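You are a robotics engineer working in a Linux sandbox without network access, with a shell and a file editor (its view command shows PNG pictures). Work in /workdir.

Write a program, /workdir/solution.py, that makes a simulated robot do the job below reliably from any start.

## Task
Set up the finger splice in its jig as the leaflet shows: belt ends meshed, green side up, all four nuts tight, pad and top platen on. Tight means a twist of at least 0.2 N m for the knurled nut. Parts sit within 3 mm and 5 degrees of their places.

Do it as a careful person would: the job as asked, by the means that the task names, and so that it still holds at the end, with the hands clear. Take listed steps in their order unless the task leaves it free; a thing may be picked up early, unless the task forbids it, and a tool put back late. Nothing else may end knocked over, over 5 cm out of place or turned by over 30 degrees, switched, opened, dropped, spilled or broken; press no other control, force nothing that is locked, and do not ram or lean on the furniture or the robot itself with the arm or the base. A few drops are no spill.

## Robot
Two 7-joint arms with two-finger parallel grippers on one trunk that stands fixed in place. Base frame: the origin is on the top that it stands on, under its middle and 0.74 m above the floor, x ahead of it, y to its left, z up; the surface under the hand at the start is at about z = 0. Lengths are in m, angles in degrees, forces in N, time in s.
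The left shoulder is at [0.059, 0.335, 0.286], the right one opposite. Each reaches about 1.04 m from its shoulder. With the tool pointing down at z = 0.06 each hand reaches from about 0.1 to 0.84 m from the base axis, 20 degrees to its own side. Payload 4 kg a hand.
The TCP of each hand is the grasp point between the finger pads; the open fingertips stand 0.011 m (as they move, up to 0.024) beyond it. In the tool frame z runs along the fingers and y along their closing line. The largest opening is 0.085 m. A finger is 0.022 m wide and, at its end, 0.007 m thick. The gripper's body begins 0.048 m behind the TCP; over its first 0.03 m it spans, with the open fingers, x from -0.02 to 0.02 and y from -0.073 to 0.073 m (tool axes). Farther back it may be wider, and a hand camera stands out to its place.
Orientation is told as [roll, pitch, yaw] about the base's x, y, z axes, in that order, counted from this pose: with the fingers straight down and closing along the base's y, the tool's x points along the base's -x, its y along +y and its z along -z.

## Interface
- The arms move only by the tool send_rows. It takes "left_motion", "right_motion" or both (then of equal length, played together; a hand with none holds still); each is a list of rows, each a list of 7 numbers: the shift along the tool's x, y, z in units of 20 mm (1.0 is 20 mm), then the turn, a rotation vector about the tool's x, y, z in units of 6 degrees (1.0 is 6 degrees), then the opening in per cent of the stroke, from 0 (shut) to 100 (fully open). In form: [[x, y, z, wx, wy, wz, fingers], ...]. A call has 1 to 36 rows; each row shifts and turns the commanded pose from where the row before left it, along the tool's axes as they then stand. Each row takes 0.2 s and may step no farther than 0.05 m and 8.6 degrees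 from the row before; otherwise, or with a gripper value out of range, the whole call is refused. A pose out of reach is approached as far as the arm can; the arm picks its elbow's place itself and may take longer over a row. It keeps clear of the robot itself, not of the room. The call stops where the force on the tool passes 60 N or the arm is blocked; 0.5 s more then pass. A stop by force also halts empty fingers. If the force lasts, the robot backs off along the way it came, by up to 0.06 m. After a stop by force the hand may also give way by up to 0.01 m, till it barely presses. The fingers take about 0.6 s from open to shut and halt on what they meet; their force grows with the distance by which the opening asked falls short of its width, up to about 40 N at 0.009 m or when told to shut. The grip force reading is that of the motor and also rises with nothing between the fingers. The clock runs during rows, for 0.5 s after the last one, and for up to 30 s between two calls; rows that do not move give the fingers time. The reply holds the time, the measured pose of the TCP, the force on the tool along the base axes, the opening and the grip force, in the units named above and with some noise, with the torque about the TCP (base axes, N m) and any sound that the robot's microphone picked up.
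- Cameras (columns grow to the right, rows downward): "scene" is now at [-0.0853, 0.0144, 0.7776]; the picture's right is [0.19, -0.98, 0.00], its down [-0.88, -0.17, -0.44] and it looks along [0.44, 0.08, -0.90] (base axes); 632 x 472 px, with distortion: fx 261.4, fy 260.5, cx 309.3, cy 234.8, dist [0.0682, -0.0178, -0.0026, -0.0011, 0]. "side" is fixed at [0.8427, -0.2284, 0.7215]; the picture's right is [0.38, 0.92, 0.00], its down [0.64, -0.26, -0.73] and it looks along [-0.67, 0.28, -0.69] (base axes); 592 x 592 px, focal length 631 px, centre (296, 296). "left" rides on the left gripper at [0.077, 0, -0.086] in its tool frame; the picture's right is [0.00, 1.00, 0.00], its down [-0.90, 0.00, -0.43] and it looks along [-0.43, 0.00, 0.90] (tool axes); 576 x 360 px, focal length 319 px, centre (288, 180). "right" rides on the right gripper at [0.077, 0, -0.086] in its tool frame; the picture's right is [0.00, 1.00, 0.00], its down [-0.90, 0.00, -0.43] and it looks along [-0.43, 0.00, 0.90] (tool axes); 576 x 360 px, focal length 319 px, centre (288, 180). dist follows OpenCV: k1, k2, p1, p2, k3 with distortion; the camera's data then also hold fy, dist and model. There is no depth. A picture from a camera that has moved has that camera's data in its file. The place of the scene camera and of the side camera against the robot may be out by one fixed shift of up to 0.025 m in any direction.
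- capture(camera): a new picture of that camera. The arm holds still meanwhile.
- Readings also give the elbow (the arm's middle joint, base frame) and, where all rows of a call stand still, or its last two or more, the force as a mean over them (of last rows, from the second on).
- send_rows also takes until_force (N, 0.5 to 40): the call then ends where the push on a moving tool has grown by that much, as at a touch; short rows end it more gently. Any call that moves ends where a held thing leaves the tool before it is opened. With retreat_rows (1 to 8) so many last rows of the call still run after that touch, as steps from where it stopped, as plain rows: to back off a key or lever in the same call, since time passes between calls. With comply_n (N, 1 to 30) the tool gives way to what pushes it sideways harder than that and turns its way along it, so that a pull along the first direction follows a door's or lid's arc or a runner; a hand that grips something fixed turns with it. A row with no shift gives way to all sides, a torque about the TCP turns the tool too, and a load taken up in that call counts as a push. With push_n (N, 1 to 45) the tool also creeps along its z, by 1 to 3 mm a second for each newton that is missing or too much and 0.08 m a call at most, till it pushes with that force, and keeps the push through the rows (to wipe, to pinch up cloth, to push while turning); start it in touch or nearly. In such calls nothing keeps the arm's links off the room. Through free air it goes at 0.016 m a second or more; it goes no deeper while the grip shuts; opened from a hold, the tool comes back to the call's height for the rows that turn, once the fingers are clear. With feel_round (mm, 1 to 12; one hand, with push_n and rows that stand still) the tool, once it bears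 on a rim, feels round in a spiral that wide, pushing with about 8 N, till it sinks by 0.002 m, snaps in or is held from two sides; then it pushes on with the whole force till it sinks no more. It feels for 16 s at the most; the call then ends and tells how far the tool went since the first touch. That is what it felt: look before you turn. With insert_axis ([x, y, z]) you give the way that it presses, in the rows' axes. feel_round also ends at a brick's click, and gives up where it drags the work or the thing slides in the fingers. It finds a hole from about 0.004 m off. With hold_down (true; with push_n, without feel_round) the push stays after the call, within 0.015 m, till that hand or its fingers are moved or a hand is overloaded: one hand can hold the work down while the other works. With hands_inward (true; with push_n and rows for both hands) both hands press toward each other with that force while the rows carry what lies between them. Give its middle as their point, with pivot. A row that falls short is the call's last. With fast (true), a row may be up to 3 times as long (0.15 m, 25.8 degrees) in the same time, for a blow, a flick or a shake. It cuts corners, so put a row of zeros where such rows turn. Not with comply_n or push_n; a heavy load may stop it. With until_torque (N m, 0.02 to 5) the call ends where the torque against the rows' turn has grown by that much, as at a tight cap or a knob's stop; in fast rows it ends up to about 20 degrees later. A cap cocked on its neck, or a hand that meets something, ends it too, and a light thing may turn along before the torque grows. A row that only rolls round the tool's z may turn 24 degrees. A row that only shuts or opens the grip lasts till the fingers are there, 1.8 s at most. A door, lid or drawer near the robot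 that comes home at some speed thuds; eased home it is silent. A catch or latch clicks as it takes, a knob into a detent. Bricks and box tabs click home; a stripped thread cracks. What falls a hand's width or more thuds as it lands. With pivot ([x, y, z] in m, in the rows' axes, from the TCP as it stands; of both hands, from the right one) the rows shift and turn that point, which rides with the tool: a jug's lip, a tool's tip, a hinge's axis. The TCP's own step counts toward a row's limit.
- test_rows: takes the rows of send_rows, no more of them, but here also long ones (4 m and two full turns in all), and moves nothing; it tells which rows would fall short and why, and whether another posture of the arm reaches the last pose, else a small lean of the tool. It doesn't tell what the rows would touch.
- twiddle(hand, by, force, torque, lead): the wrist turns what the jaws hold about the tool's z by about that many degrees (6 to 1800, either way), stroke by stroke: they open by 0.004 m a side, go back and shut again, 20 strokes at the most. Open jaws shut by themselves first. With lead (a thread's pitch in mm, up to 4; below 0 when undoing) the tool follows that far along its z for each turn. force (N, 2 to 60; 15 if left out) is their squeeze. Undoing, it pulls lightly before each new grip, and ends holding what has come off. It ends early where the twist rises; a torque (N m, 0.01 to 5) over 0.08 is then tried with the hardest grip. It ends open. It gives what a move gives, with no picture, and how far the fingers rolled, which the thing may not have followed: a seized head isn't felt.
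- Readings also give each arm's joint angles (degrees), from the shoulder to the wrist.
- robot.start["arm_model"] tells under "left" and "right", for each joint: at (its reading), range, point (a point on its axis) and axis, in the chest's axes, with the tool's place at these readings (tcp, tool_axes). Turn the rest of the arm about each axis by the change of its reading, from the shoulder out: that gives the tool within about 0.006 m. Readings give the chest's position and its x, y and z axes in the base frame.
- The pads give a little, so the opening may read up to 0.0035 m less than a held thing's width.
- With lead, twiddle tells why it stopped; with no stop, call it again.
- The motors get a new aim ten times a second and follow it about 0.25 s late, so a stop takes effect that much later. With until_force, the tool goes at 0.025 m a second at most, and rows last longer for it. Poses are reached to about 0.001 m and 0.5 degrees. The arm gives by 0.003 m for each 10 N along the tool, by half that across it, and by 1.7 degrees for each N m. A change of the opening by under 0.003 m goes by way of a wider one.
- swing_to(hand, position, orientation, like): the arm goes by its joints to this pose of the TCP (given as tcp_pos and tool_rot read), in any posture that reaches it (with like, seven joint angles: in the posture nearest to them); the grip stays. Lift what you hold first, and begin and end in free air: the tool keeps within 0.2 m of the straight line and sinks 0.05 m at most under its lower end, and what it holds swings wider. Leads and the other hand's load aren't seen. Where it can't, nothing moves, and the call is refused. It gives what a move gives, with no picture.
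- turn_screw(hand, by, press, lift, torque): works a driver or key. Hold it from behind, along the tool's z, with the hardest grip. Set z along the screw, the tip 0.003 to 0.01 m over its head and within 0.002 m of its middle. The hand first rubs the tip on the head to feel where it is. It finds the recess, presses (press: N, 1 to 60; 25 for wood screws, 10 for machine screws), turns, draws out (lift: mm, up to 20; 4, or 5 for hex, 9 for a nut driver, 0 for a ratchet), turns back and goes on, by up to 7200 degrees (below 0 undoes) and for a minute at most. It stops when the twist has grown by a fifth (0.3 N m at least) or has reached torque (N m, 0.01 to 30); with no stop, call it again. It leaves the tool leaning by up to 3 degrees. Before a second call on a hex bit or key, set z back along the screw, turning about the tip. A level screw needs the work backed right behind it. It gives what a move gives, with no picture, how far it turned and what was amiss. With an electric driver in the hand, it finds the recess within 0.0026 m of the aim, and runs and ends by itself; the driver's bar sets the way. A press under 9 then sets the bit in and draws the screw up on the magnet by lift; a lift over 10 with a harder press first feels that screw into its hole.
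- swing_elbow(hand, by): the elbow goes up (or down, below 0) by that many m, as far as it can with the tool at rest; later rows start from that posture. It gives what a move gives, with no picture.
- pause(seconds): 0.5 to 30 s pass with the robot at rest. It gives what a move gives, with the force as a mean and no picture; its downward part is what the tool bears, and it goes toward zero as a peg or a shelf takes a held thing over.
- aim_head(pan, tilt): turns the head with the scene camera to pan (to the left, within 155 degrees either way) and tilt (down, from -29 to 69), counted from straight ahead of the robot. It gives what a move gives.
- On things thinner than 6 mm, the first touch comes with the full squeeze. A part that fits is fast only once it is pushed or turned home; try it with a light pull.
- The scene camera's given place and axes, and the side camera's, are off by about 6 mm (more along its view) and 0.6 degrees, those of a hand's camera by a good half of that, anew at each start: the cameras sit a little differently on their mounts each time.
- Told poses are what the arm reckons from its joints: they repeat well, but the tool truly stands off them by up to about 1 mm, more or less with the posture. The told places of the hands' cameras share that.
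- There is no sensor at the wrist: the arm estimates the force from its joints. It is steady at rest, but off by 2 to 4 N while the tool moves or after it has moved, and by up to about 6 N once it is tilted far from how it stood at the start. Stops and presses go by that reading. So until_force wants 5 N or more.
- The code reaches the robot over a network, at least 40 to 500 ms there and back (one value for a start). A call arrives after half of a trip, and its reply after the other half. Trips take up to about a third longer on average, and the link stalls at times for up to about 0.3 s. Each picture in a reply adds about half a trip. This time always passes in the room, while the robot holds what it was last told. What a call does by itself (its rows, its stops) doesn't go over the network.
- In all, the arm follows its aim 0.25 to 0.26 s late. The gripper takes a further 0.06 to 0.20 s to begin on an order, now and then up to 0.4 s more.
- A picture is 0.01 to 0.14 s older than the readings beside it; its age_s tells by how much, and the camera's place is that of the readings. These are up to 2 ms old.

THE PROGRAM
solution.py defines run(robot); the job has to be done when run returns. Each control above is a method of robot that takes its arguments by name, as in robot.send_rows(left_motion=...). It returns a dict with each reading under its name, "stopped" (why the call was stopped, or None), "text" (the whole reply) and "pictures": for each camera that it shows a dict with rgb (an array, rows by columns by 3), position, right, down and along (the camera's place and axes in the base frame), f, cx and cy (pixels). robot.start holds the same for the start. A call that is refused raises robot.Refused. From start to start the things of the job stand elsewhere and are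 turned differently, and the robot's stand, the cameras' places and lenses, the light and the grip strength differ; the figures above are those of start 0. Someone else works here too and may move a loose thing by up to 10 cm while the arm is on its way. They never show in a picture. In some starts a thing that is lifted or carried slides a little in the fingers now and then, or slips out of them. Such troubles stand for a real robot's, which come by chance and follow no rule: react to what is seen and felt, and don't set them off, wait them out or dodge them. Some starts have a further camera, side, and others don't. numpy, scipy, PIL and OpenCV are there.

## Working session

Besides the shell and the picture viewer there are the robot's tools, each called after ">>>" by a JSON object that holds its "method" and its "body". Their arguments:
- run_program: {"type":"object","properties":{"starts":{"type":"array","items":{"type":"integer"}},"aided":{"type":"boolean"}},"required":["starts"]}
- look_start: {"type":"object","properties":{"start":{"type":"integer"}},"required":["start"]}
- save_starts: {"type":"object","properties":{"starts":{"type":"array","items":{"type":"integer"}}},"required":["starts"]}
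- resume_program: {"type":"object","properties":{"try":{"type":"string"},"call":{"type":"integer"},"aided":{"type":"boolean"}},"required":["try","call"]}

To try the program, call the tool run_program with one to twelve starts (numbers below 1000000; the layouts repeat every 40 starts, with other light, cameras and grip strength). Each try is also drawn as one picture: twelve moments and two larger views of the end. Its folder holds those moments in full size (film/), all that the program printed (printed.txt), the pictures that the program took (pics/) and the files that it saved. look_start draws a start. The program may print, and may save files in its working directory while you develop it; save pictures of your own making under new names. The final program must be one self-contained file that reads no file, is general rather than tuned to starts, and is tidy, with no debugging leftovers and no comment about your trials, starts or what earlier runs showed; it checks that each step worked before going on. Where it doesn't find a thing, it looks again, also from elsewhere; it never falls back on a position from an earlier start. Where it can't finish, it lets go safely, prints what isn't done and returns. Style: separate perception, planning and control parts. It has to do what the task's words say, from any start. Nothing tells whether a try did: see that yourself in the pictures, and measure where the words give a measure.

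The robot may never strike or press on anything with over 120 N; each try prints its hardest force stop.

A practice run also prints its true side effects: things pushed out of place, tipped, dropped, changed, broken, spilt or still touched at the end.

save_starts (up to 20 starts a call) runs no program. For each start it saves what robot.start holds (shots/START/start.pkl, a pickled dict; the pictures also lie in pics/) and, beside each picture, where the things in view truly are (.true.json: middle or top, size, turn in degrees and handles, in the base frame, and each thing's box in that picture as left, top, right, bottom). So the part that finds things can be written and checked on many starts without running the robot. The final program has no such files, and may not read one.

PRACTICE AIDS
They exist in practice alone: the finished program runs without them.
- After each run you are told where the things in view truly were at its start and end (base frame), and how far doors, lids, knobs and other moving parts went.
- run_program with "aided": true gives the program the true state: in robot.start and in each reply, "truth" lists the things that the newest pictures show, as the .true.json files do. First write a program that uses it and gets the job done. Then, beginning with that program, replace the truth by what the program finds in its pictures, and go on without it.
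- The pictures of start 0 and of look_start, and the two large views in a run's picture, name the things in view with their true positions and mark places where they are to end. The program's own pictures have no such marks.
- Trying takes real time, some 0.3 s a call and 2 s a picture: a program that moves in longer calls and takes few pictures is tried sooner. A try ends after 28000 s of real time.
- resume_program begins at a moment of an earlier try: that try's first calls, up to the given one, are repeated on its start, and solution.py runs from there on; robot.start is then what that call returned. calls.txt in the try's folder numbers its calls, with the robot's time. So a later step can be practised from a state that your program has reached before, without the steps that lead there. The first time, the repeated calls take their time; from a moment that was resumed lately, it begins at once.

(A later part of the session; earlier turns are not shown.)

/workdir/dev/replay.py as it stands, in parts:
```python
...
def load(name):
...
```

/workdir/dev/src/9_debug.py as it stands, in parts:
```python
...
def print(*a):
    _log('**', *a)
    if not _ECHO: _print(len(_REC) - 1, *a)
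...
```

>>> {"method": "run_program", "body": {"starts": [2,3,6,10,14,16,17,22,24,28]}}

```text
start 2: the program ran to its end; ended at 601 s after 301 calls; force stops 0; side effects: none; picture: runs/021_start2/film.png
truly, at the start (base frame, m): lower platen middle [0.182, -0.175, 0.005], turned 160.0 degrees; fingered belt end middle [0.268, 0.32, 0.017], turned -90.0 degrees; fingered belt end middle [0.342, 0.32, 0.017], turned -90.0 degrees; clamp bar middle [0.167, 0.422, 0.005], turned 6.0 degrees; clamp bar middle [0.242, -0.435, 0.005], turned 20.0 degrees; silicone pad middle [0.39, -0.28, 0.015], turned -90.0 degrees; top platen middle [0.457, 0.006, 0.019], turned 89.0 degrees; knurled nut middle [0.477, 0.072, 0.008], turned 118.0 degrees; knurled nut middle [0.452, 0.234, 0.008], turned 101.0 degrees; knurled nut middle [0.416, -0.343, 0.008], turned -116.0 degrees; knurled nut middle [0.265, -0.201, 0.008], turned 24.0 degrees; leaflet middle [0.635, 0.04, 0.133], turned -94.0 degrees
truly, at the end (base frame, m): lower platen middle [0.32, 0.03, 0.015], turned -90.0 degrees; fingered belt end middle [0.317, 0.229, 0.003], turned -179.0 degrees; fingered belt end middle [0.32, 0.091, 0.023], turned -90.0 degrees; clamp bar middle [0.167, 0.422, 0.005], turned 6.0 degrees; clamp bar middle [0.242, -0.435, 0.005], turned 20.0 degrees; silicone pad middle [0.39, -0.28, 0.015], turned -90.0 degrees; top platen middle [0.457, 0.006, 0.019], turned 89.0 degrees; knurled nut middle [0.477, 0.072, 0.008], turned 118.0 degrees; knurled nut middle [0.452, 0.234, 0.008], turned 101.0 degrees; knurled nut middle [0.416, -0.343, 0.008], turned -116.0 degrees; knurled nut middle [0.265, -0.201, 0.008], turned 24.0 degrees
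49 Trying again: DROP lower platen.
91 Trying again: the lower platen slipped out of the left hand.
132 Trying again: DROP belt end.
177 Trying again: DROP belt end.
301 Stopped, as no belt end was found in reach. Not done: belt end not in place, clamp bar not in place, clamp bar not in place, nut not in place, nut not in place, nut not in place, nut not in place, pad not in place, top platen not in place.

start 3: the program ran to its end; ended at 1950 s after 1192 calls; force stops 0; side effects: none; picture: runs/021_start3/film.png
truly, at the start (base frame, m): lower platen middle [0.047, 0.111, 0.005], turned 47.0 degrees; fingered belt end middle [0.168, 0.37, 0.017], turned -90.0 degrees; fingered belt end middle [0.242, 0.37, 0.017], turned -90.0 degrees; clamp bar middle [0.38, 0.241, 0.005], turned -38.0 degrees; clamp bar middle [0.337, -0.033, 0.005], turned -19.0 degrees; silicone pad middle [0.29, -0.23, 0.015], turned -90.0 degrees; top platen middle [0.085, -0.09, 0.019], turned 2.0 degrees; knurled nut middle [0.358, 0.408, 0.008], turned 126.0 degrees; knurled nut middle [0.297, 0.471, 0.008], turned -143.0 degrees; knurled nut middle [0.2, -0.15, 0.008], turned 26.0 degrees; knurled nut middle [0.253, -0.308, 0.008], turned -90.0 degrees; leaflet middle [0.522, -0.042, 0.133], turned -84.0 degrees; green belting coil middle [0.535, 0.6, 0.02], turned -60.0 degrees
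truly, at the end (base frame, m): lower platen middle [0.22, 0.08, 0.015], turned -90.0 degrees; fingered belt end middle [0.22, 0.14, 0.023], turned -90.0 degrees; fingered belt end middle [0.22, 0.021, 0.023], turned 90.0 degrees; clamp bar middle [0.22, 0.158, 0.03], turned -90.0 degrees; clamp bar middle [0.221, 0.002, 0.03], turned 90.0 degrees; silicone pad middle [0.22, 0.08, 0.028], turned -90.0 degrees; top platen middle [0.128, -0.009, 0.024], turned 19.0 degrees; knurled nut middle [0.255, 0.002, 0.046], turned -131.0 degrees; knurled nut middle [0.255, 0.158, 0.046], turned -8.0 degrees; knurled nut middle [0.185, 0.158, 0.046], turned 124.0 degrees; knurled nut middle [0.185, 0.002, 0.046], turned 167.0 degrees; green belting coil middle [0.535, 0.6, 0.02], turned -60.0 degrees
55 Trying again: DROP lower platen.
96 Trying again: the lower platen slipped out of the left hand.
186 Trying again: DROP belt end.
231 Trying again: the left arm did not get where it was sent.
396 Trying again: DROP clamp bar.
489 Trying again: DROP nut.
524 Trying again: the right arm did not get where it was sent.
580 Trying again: DROP nut.
721 Trying again: the fingers met something on their way to the nut.
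732 Trying again: the left arm did not get where it was sent.
753 Trying again: the fingers met something on their way to the nut.
760 Trying again: the left arm did not get where it was sent.
796 Trying again: the left arm did not get where it was sent.
802 Trying again: the left arm did not get where it was sent.
807 Trying again: the left arm did not get where it was sent.
818 Trying again: the fingers met something on their way to the nut.
824 Trying again: the left arm did not get where it was sent.
829 Trying again: the left arm did not get where it was sent.
920 Trying again: the fingers met something on their way to the nut.
932 Trying again: the fingers met something on their way to the nut.
1052 Trying again: DROP top platen.
1192 Stopped, as no top platen was found in reach. Not done: top platen not in place.

start 6: the program ran to its end; ended at 1186 s after 745 calls; force stops 0; side effects: fs nut3 on the floor; picture: runs/021_start6/film.png
truly, at the start (base frame, m): lower platen middle [0.182, -0.346, 0.005], turned -70.0 degrees; fingered belt end middle [0.268, 0.27, 0.017], turned -90.0 degrees; fingered belt end middle [0.342, 0.27, 0.017], turned -90.0 degrees; clamp bar middle [0.164, 0.283, 0.005], turned -52.0 degrees; clamp bar middle [0.155, -0.216, 0.005], turned 35.0 degrees; silicone pad middle [0.39, -0.33, 0.015], turned -90.0 degrees; top platen middle [0.289, -0.248, 0.019], turned 87.0 degrees; knurled nut middle [0.444, 0.265, 0.008], turned 141.0 degrees; knurled nut middle [0.202, 0.108, 0.008], turned -161.0 degrees; knurled nut middle [0.396, -0.231, 0.008], turned -133.0 degrees; knurled nut middle [0.152, -0.009, 0.008], turned -84.0 degrees; leaflet middle [0.579, -0.014, 0.133], turned -103.0 degrees
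truly, at the end (base frame, m): lower platen middle [0.32, -0.02, 0.015], turned 90.0 degrees; fingered belt end middle [0.32, 0.041, 0.023], turned -90.0 degrees; fingered belt end middle [0.32, -0.08, 0.023], turned 90.0 degrees; clamp bar middle [0.32, -0.098, 0.03], turned -90.0 degrees; clamp bar middle [0.321, 0.058, 0.03], turned 89.0 degrees; silicone pad middle [0.39, -0.33, 0.015], turned -90.0 degrees; top platen middle [0.289, -0.248, 0.019], turned 87.0 degrees; knurled nut middle [0.285, 0.058, 0.046], turned -14.0 degrees; knurled nut middle [0.355, 0.058, 0.046], turned 98.0 degrees; knurled nut middle [0.285, -0.098, 0.046], turned 116.0 degrees; knurled nut middle [0.01, -3.814, -0.727], turned 93.0 degrees
49 Trying again: the lower platen slipped out of the left hand.
70 Trying again: DROP lower platen.
137 Trying again: DROP belt end.
193 Trying again: DROP belt end.
267 Trying again: DROP clamp bar.
315 Trying again: DROP clamp bar.
331 Trying again: the clamp bar is not between the fingers.
403 Trying again: DROP nut.
456 Trying again: DROP nut.
538 Trying again: the nut slipped out of the left hand.
745 Stopped, as no nut was found in reach. Not done: nut not in place, pad not in place, top platen not in place, nut not tight.

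start 10: the program ran to its end; ended at 1220 s after 731 calls; force stops 0; side effects: none; picture: runs/021_start10/film.png
truly, at the start (base frame, m): lower platen middle [0.428, -0.037, 0.005], turned 158.0 degrees; fingered belt end middle [0.268, 0.42, 0.017], turned -90.0 degrees; fingered belt end middle [0.342, 0.42, 0.017], turned -90.0 degrees; clamp bar middle [0.455, 0.39, 0.005], turned 82.0 degrees; clamp bar middle [0.26, -0.387, 0.005], turned 25.0 degrees; silicone pad middle [0.39, -0.18, 0.015], turned -90.0 degrees; top platen middle [0.195, 0.04, 0.019], turned 156.0 degrees; knurled nut middle [0.361, 0.618, 0.008], turned 136.0 degrees; knurled nut middle [0.496, 0.45, 0.008], turned -36.0 degrees; knurled nut middle [0.289, -0.177, 0.008], turned 45.0 degrees; knurled nut middle [0.42, -0.272, 0.008], turned -142.0 degrees; leaflet middle [0.612, 0.111, 0.133], turned -83.0 degrees
truly, at the end (base frame, m): lower platen middle [0.32, 0.13, 0.015], turned 90.0 degrees; fingered belt end middle [0.32, 0.07, 0.022], turned 90.0 degrees; fingered belt end middle [0.32, 0.191, 0.022], turned -90.0 degrees; clamp bar middle [0.32, 0.209, 0.03], turned -90.0 degrees; clamp bar middle [0.32, 0.052, 0.03], turned 91.0 degrees; silicone pad middle [0.32, 0.13, 0.027], turned -90.0 degrees; top platen middle [0.32, 0.129, 0.049], turned 90.0 degrees; knurled nut middle [0.285, 0.052, 0.046], turned -94.0 degrees; knurled nut middle [0.355, 0.208, 0.046], turned -55.0 degrees; knurled nut middle [0.285, 0.208, 0.046], turned -54.0 degrees; knurled nut middle [0.355, 0.052, 0.046], turned 46.0 degrees
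142 Trying again: DROP clamp bar.
210 Trying again: the clamp bar did not go into its place.
245 Trying again: the clamp bar does not lie true in its place.
367 Trying again: DROP clamp bar.
411 Trying again: DROP nut.
507 Trying again: DROP nut.
618 Trying again: DROP pad.
700 Trying again: DROP top platen.
731 The splice is set up.

start 14: the program ran to its end; ended at 1215 s after 742 calls; force stops 0; side effects: none; picture: runs/021_start14/film.png
truly, at the start (base frame, m): lower platen middle [0.204, -0.174, 0.005], turned 22.0 degrees; fingered belt end middle [0.218, 0.47, 0.017], turned -90.0 degrees; fingered belt end middle [0.292, 0.47, 0.017], turned -90.0 degrees; clamp bar middle [0.252, 0.607, 0.005], turned 94.0 degrees; clamp bar middle [0.264, -0.012, 0.005], turned 70.0 degrees; silicone pad middle [0.34, -0.13, 0.015], turned -90.0 degrees; top platen middle [0.422, -0.042, 0.019], turned -81.0 degrees; knurled nut middle [0.436, 0.232, 0.008], turned -96.0 degrees; knurled nut middle [0.347, -0.206, 0.008], turned -78.0 degrees; knurled nut middle [0.04, -0.208, 0.008], turned -33.0 degrees; leaflet middle [0.578, 0.229, 0.133], turned -93.0 degrees
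truly, at the end (base frame, m): lower platen middle [0.27, 0.18, 0.015], turned 90.0 degrees; fingered belt end middle [0.27, 0.12, 0.022], turned 90.0 degrees; fingered belt end middle [0.27, 0.241, 0.022], turned -90.0 degrees; clamp bar middle [0.27, 0.102, 0.03], turned 90.0 degrees; clamp bar middle [0.27, 0.258, 0.03], turned 90.0 degrees; silicone pad middle [0.27, 0.18, 0.027], turned -90.0 degrees; top platen middle [0.29, 0.145, 0.048], turned -101.0 degrees; knurled nut middle [0.305, 0.258, 0.046], turned 102.0 degrees; knurled nut middle [0.305, 0.102, 0.046], turned 74.0 degrees; knurled nut middle [0.235, 0.258, 0.046], turned -139.0 degrees; knurled nut middle [0.235, 0.102, 0.046], turned 29.0 degrees
78 Trying again: DROP belt end.
149 Trying again: DROP belt end.
274 Trying again: DROP clamp bar.
376 Trying again: DROP nut.
554 Trying again: DROP pad.
598 Trying again: DROP top platen.
742 Stopped, as no top platen was found in reach. Not done: top platen not in place.

start 16: the program ran to its end; ended at 750 s after 467 calls; force stops 0; side effects: none; picture: runs/021_start16/film.png
truly, at the start (base frame, m): lower platen middle [0.376, -0.319, 0.005], turned 90.0 degrees; fingered belt end middle [0.268, 0.42, 0.017], turned -90.0 degrees; fingered belt end middle [0.342, 0.42, 0.017], turned -90.0 degrees; clamp bar middle [0.134, -0.239, 0.005], turned 47.0 degrees; silicone pad middle [0.39, -0.18, 0.015], turned -90.0 degrees; top platen middle [0.192, -0.061, 0.019], turned 108.0 degrees; knurled nut middle [0.454, 0.519, 0.008], turned -121.0 degrees; knurled nut middle [0.193, 0.139, 0.008], turned -105.0 degrees; knurled nut middle [0.346, -0.087, 0.008], turned 116.0 degrees; knurled nut middle [0.112, -0.158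, 0.008], turned -4.0 degrees; leaflet middle [0.563, 0.206, 0.133], turned -107.0 degrees
truly, at the end (base frame, m): lower platen middle [0.321, 0.13, 0.015], turned 91.0 degrees; fingered belt end middle [0.32, 0.07, 0.023], turned 90.0 degrees; fingered belt end middle [0.32, 0.191, 0.023], turned -90.0 degrees; clamp bar middle [0.32, 0.207, 0.03], turned -90.0 degrees; clamp bar middle [0.32, 0.052, 0.03], turned -90.0 degrees; silicone pad middle [0.39, -0.18, 0.015], turned -90.0 degrees; top platen middle [0.19, -0.062, 0.019], turned 109.0 degrees; knurled nut middle [0.454, 0.519, 0.008], turned -121.0 degrees; knurled nut middle [0.193, 0.139, 0.008], turned -105.0 degrees; knurled nut middle [0.351, -0.001, 0.025], turned -60.0 degrees; knurled nut middle [0.112, -0.158, 0.008], turned -4.0 degrees
57 Trying again: DROP lower platen.
103 Trying again: DROP belt end.
205 Trying again: DROP clamp bar.
249 Trying again: DROP clamp bar.
316 Trying again: DROP nut.
467 Stopped, as no nut was found in reach. Not done: nut not in place, nut not in place, nut not in place, nut not in place, pad not in place, top platen not in place.

start 17: the program ran to its end; ended at 729 s after 444 calls; force stops 0; side effects: none; picture: runs/021_start17/film.png
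truly, at the start (base frame, m): lower platen middle [0.344, -0.024, 0.005], turned 53.0 degrees; fingered belt end middle [0.168, 0.27, 0.017], turned -90.0 degrees; fingered belt end middle [0.242, 0.27, 0.017], turned -90.0 degrees; clamp bar middle [0.131, 0.414, 0.005], turned -89.0 degrees; clamp bar middle [0.064, -0.198, 0.005], turned 101.0 degrees; silicone pad middle [0.29, -0.33, 0.015], turned -90.0 degrees; top platen middle [0.348, -0.175, 0.019], turned -113.0 degrees; knurled nut middle [0.092, 0.048, 0.008], turned -141.0 degrees; knurled nut middle [0.361, 0.161, 0.008], turned -160.0 degrees; knurled nut middle [0.25, -0.41, 0.008], turned 27.0 degrees; knurled nut middle [0.194, -0.421, 0.008], turned -34.0 degrees; leaflet middle [0.531, -0.102, 0.133], turned -95.0 degrees
truly, at the end (base frame, m): lower platen middle [0.219, -0.02, 0.015], turned -90.0 degrees; fingered belt end middle [0.26, 0.02, 0.024], turned 149.0 degrees; fingered belt end middle [0.22, 0.039, 0.023], turned -91.0 degrees; clamp bar middle [0.131, 0.414, 0.005], turned -89.0 degrees; clamp bar middle [0.064, -0.198, 0.005], turned 101.0 degrees; silicone pad middle [0.29, -0.33, 0.015], turned -90.0 degrees; top platen middle [0.348, -0.175, 0.019], turned -113.0 degrees; knurled nut middle [0.092, 0.048, 0.008], turned -141.0 degrees; knurled nut middle [0.361, 0.161, 0.008], turned -160.0 degrees; knurled nut middle [0.25, -0.41, 0.008], turned 27.0 degrees; knurled nut middle [0.194, -0.421, 0.008], turned -34.0 degrees
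50 Trying again: DROP lower platen.
155 Trying again: DROP belt end.
178 Trying again: the fingers did not hold the belt end.
444 Stopped, as the belt end could not be put in its place. Not done: belt end not in place, clamp bar not in place, clamp bar not in place, nut not in place, nut not in place, nut not in place, nut not in place, pad not in place, top platen not in place.

start 22: the program ran to its end; ended at 1214 s after 867 calls; force stops 0; side effects: none; picture: runs/021_start22/film.png
truly, at the start (base frame, m): lower platen middle [0.128, -0.092, 0.005], turned 103.0 degrees; fingered belt end middle [0.283, 0.32, 0.017], turned -90.0 degrees; fingered belt end middle [0.342, 0.32, 0.017], turned -90.0 degrees; clamp bar middle [0.437, 0.113, 0.005], turned -139.0 degrees; clamp bar middle [0.359, -0.418, 0.005], turned 167.0 degrees; silicone pad middle [0.39, -0.28, 0.015], turned -90.0 degrees; top platen middle [0.428, -0.041, 0.019], turned -7.0 degrees; knurled nut middle [0.126, 0.096, 0.008], turned -116.0 degrees; knurled nut middle [0.199, 0.179, 0.008], turned -40.0 degrees; knurled nut middle [0.132, -0.244, 0.008], turned 56.0 degrees; knurled nut middle [0.141, -0.002, 0.008], turned -77.0 degrees; leaflet middle [0.616, 0.106, 0.133], turned -88.0 degrees; green belting coil middle [0.635, 0.55, 0.02], turned -60.0 degrees
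truly, at the end (base frame, m): lower platen middle [0.32, 0.03, 0.015], turned 90.0 degrees; fingered belt end middle [0.364, -0.072, 0.033], turned 114.0 degrees; fingered belt end middle [0.559, -0.211, 0.003], turned 180.0 degrees; clamp bar middle [0.425, 0.053, 0.005], turned -133.0 degrees; clamp bar middle [0.359, -0.418, 0.005], turned 167.0 degrees; silicone pad middle [0.39, -0.28, 0.015], turned -90.0 degrees; top platen middle [0.428, -0.041, 0.019], turned -7.0 degrees; knurled nut middle [0.126, 0.096, 0.008], turned -116.0 degrees; knurled nut middle [0.199, 0.179, 0.008], turned -40.0 degrees; knurled nut middle [0.132, -0.244, 0.008], turned 56.0 degrees; knurled nut middle [0.141, -0.002, 0.008], turned -77.0 degrees
75 Trying again: DROP belt end.
178 Trying again: the belt end did not go into its place.
280 Trying again: the belt end did not go into its place.
387 Trying again: the belt end did not go into its place.
477 Trying again: the belt end did not go into its place.
552 Trying again: the fingers did not hold the belt end.
643 Trying again: the belt end did not go into its place.
867 Stopped, as the belt end could not be put in its place. Not done: belt end not in place, clamp bar not in place, clamp bar not in place, nut not in place, nut not in place, nut not in place, nut not in place, pad not in place, top platen not in place.

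start 24: the program ran to its end; ended at 1102 s after 697 calls; force stops 0; side effects: none; picture: runs/021_start24/film.png
truly, at the start (base frame, m): lower platen middle [0.193, -0.27, 0.005], turned 67.0 degrees; fingered belt end middle [0.268, 0.22, 0.017], turned -90.0 degrees; fingered belt end middle [0.342, 0.22, 0.017], turned -90.0 degrees; clamp bar middle [0.46, 0.403, 0.005], turned -20.0 degrees; clamp bar middle [0.218, -0.523, 0.005], turned 141.0 degrees; silicone pad middle [0.39, -0.38, 0.015], turned -90.0 degrees; top platen middle [0.436, -0.11, 0.019], turned 12.0 degrees; knurled nut middle [0.088, 0.047, 0.008], turned -115.0 degrees; knurled nut middle [0.524, 0.254, 0.008], turned 158.0 degrees; knurled nut middle [0.217, -0.118, 0.008], turned 122.0 degrees; knurled nut middle [0.447, -0.518, 0.008], turned 163.0 degrees; leaflet middle [0.606, -0.122, 0.133], turned -87.0 degrees
truly, at the end (base frame, m): lower platen middle [0.32, -0.07, 0.015], turned 90.0 degrees; fingered belt end middle [0.32, -0.13, 0.022], turned 90.0 degrees; fingered belt end middle [0.32, -0.009, 0.022], turned -90.0 degrees; clamp bar middle [0.321, 0.008, 0.03], turned 90.0 degrees; clamp bar middle [0.321, -0.149, 0.03], turned -90.0 degrees; silicone pad middle [0.32, -0.07, 0.027], turned -90.0 degrees; top platen middle [0.32, -0.07, 0.049], turned -89.0 degrees; knurled nut middle [0.355, -0.148, 0.047], turned -55.0 degrees; knurled nut middle [0.285, -0.148, 0.046], turned -29.0 degrees; knurled nut middle [0.285, 0.008, 0.046], turned 22.0 degrees; knurled nut middle [0.355, 0.008, 0.046], turned 126.0 degrees
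43 Trying again: the lower platen is not between the fingers.
63 Trying again: DROP lower platen.
163 Trying again: DROP belt end.
243 Trying again: DROP clamp bar.
306 Trying again: DROP clamp bar.
414 Trying again: DROP nut.
506 Trying again: DROP nut.
591 Trying again: the nut slipped out of the right hand.
638 Trying again: DROP top platen.
697 The splice is set up.

start 28: the program ran to its end; ended at 1320 s after 843 calls; force stops 0; side effects: fs nut0 on the floor; picture: runs/021_start28/film.png
truly, at the start (base frame, m): lower platen middle [0.122, -0.027, 0.005], turned 105.0 degrees; fingered belt end middle [0.268, 0.42, 0.017], turned -90.0 degrees; fingered belt end middle [0.342, 0.42, 0.017], turned -90.0 degrees; clamp bar middle [0.441, 0.279, 0.005], turned -164.0 degrees; clamp bar middle [0.154, -0.29, 0.005], turned -9.0 degrees; silicone pad middle [0.39, -0.18, 0.015], turned -90.0 degrees; top platen middle [0.385, -0.357, 0.019], turned -180.0 degrees; knurled nut middle [0.127, 0.242, 0.008], turned 79.0 degrees; knurled nut middle [0.392, 0.578, 0.008], turned 93.0 degrees; knurled nut middle [0.532, -0.13, 0.008], turned 149.0 degrees; knurled nut middle [0.377, -0.089, 0.008], turned -179.0 degrees; leaflet middle [0.622, 0.264, 0.133], turned -91.0 degrees
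truly, at the end (base frame, m): lower platen middle [0.32, 0.13, 0.015], turned 90.0 degrees; fingered belt end middle [0.32, 0.07, 0.023], turned 90.0 degrees; fingered belt end middle [0.32, 0.191, 0.023], turned -90.0 degrees; clamp bar middle [0.321, 0.207, 0.03], turned -90.0 degrees; clamp bar middle [0.321, 0.052, 0.03], turned 90.0 degrees; silicone pad middle [0.39, -0.18, 0.015], turned -90.0 degrees; top platen middle [0.385, -0.357, 0.019], turned -180.0 degrees; knurled nut middle [-0.396, -0.915, -0.727], turned -95.0 degrees; knurled nut middle [0.389, 0.005, 0.013], turned 93.0 degrees; knurled nut middle [0.355, 0.208, 0.046], turned 37.0 degrees; knurled nut middle [0.285, 0.208, 0.046], turned 64.0 degrees
107 Trying again: DROP belt end.
342 Trying again: DROP clamp bar.
416 Trying again: DROP nut.
512 Trying again: the nut slipped out of the left hand.
527 Trying again: the nut is not between the fingers.
599 Trying again: DROP nut.
637 Trying again: the nut is not between the fingers.
662 Trying again: the nut is not between the fingers.
843 Stopped, as no nut was found in reach. Not done: nut not in place, nut not in place, pad not in place, top platen not in place.
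```

```bash
cd /workdir/dev; cat > caps.py <<'E'
import replay,sys
for a in sys.argv[1:]:
    r,lo,hi=a.split(':'); rec=replay.load(r); print(r,' '.join(f"{n}{rec[n][1]['camera'][0]}" for n in range(int(lo),min(int(hi),len(rec))) if rec[n][0]=='capture'))
E
python3 - 021_start2:177:200 021_start3:1052:1075 021_start14:598:620 021_start16:316:335 021_start17:155:200 021_start22:75:180 021_start6:530:560 021_start28:505:530 021_start28:595:670 < caps.py
```

```text
021_start2 180r 181r 184r 187r 190r 193r 196r
021_start3 1055l 1056l 1059l 1060s 1063l 1064s 1067l 1068s 1071l 1072s
021_start14 601r 602r 605r 607s 610r 611s 614r 615s 618r 619s
021_start16 319l 320l 323l 326l 328s 329s 332l 334s
021_start17 158r 159r 162r 165r 166s 169r 171s 175r 181r 182r 185r 186s 189r 191s 195r
021_start22 78l 79l 82l 89r 94r 99r 102r 105r 112r 114r 119r 123r 130r 133r 140r 143r 150r 153r 161r 164r 169r 173r
021_start6 531l 536l 541l 544l 547l 550l 551s 554l 556s
021_start28 507l 515l 516l 519l 520s 523l 527l
021_start28 597l 602l 603l 606l 609l 610s 613l 615s 616s 619l 620s 623l 624s 627l 629s 632l 637l 640l 641l 644l 647l 648s 651l 653s 656l 658s 662l 665l 666l 669l
```

```bash
cd /workdir; ls; ls dev dev/src; wc -l dev/src/*; ls -d tries/* 2>/dev/null | tail -30
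```

```text
dev
pics
runs
shots
solution.py
start0
dev:
a.png
b.png
base0.py
base1.py
beltviews.pkl
build.sh
cams.pkl
caps.py
cases.txt
col.py
edit.py
jigs.pkl
kin0.py
lg.sh
lib.py
lint.py
look.py
m1.png
m2.png
measure.py
mont.py
nutviews.pkl
ov.py
ov2.py
p1.txt
p2.txt
replay.py
resume.py
show.py
sits.pkl
sits2.pkl
src
src_012
src_013
src_014
sweep.py
sweep2.py
t_bar.py
t_beltviews.py
t_bw.py
t_calls.py
t_cmd.py
t_f.py
t_fit.py
t_g.py
t_g2.py
t_h.py
t_l.py
t_n.py
t_n2.py
t_nut.py
t_pad.py
t_pad2.py
t_plan.py
t_rail.py
t_scene.py
t_sits.py
t_tfc.py
t_true.py
t_why.py
t_wind.py
truth.py
views.py

dev/src:
1_geometry.py
2_models.py
3_perception.py
4_planning.py
5_control.py
6_job.py
9_debug.py
   177 dev/src/1_geometry.py
   195 dev/src/2_models.py
   710 dev/src/3_perception.py
   431 dev/src/4_planning.py
   147 dev/src/5_control.py
   529 dev/src/6_job.py
   116 dev/src/9_debug.py
  2305 total
```

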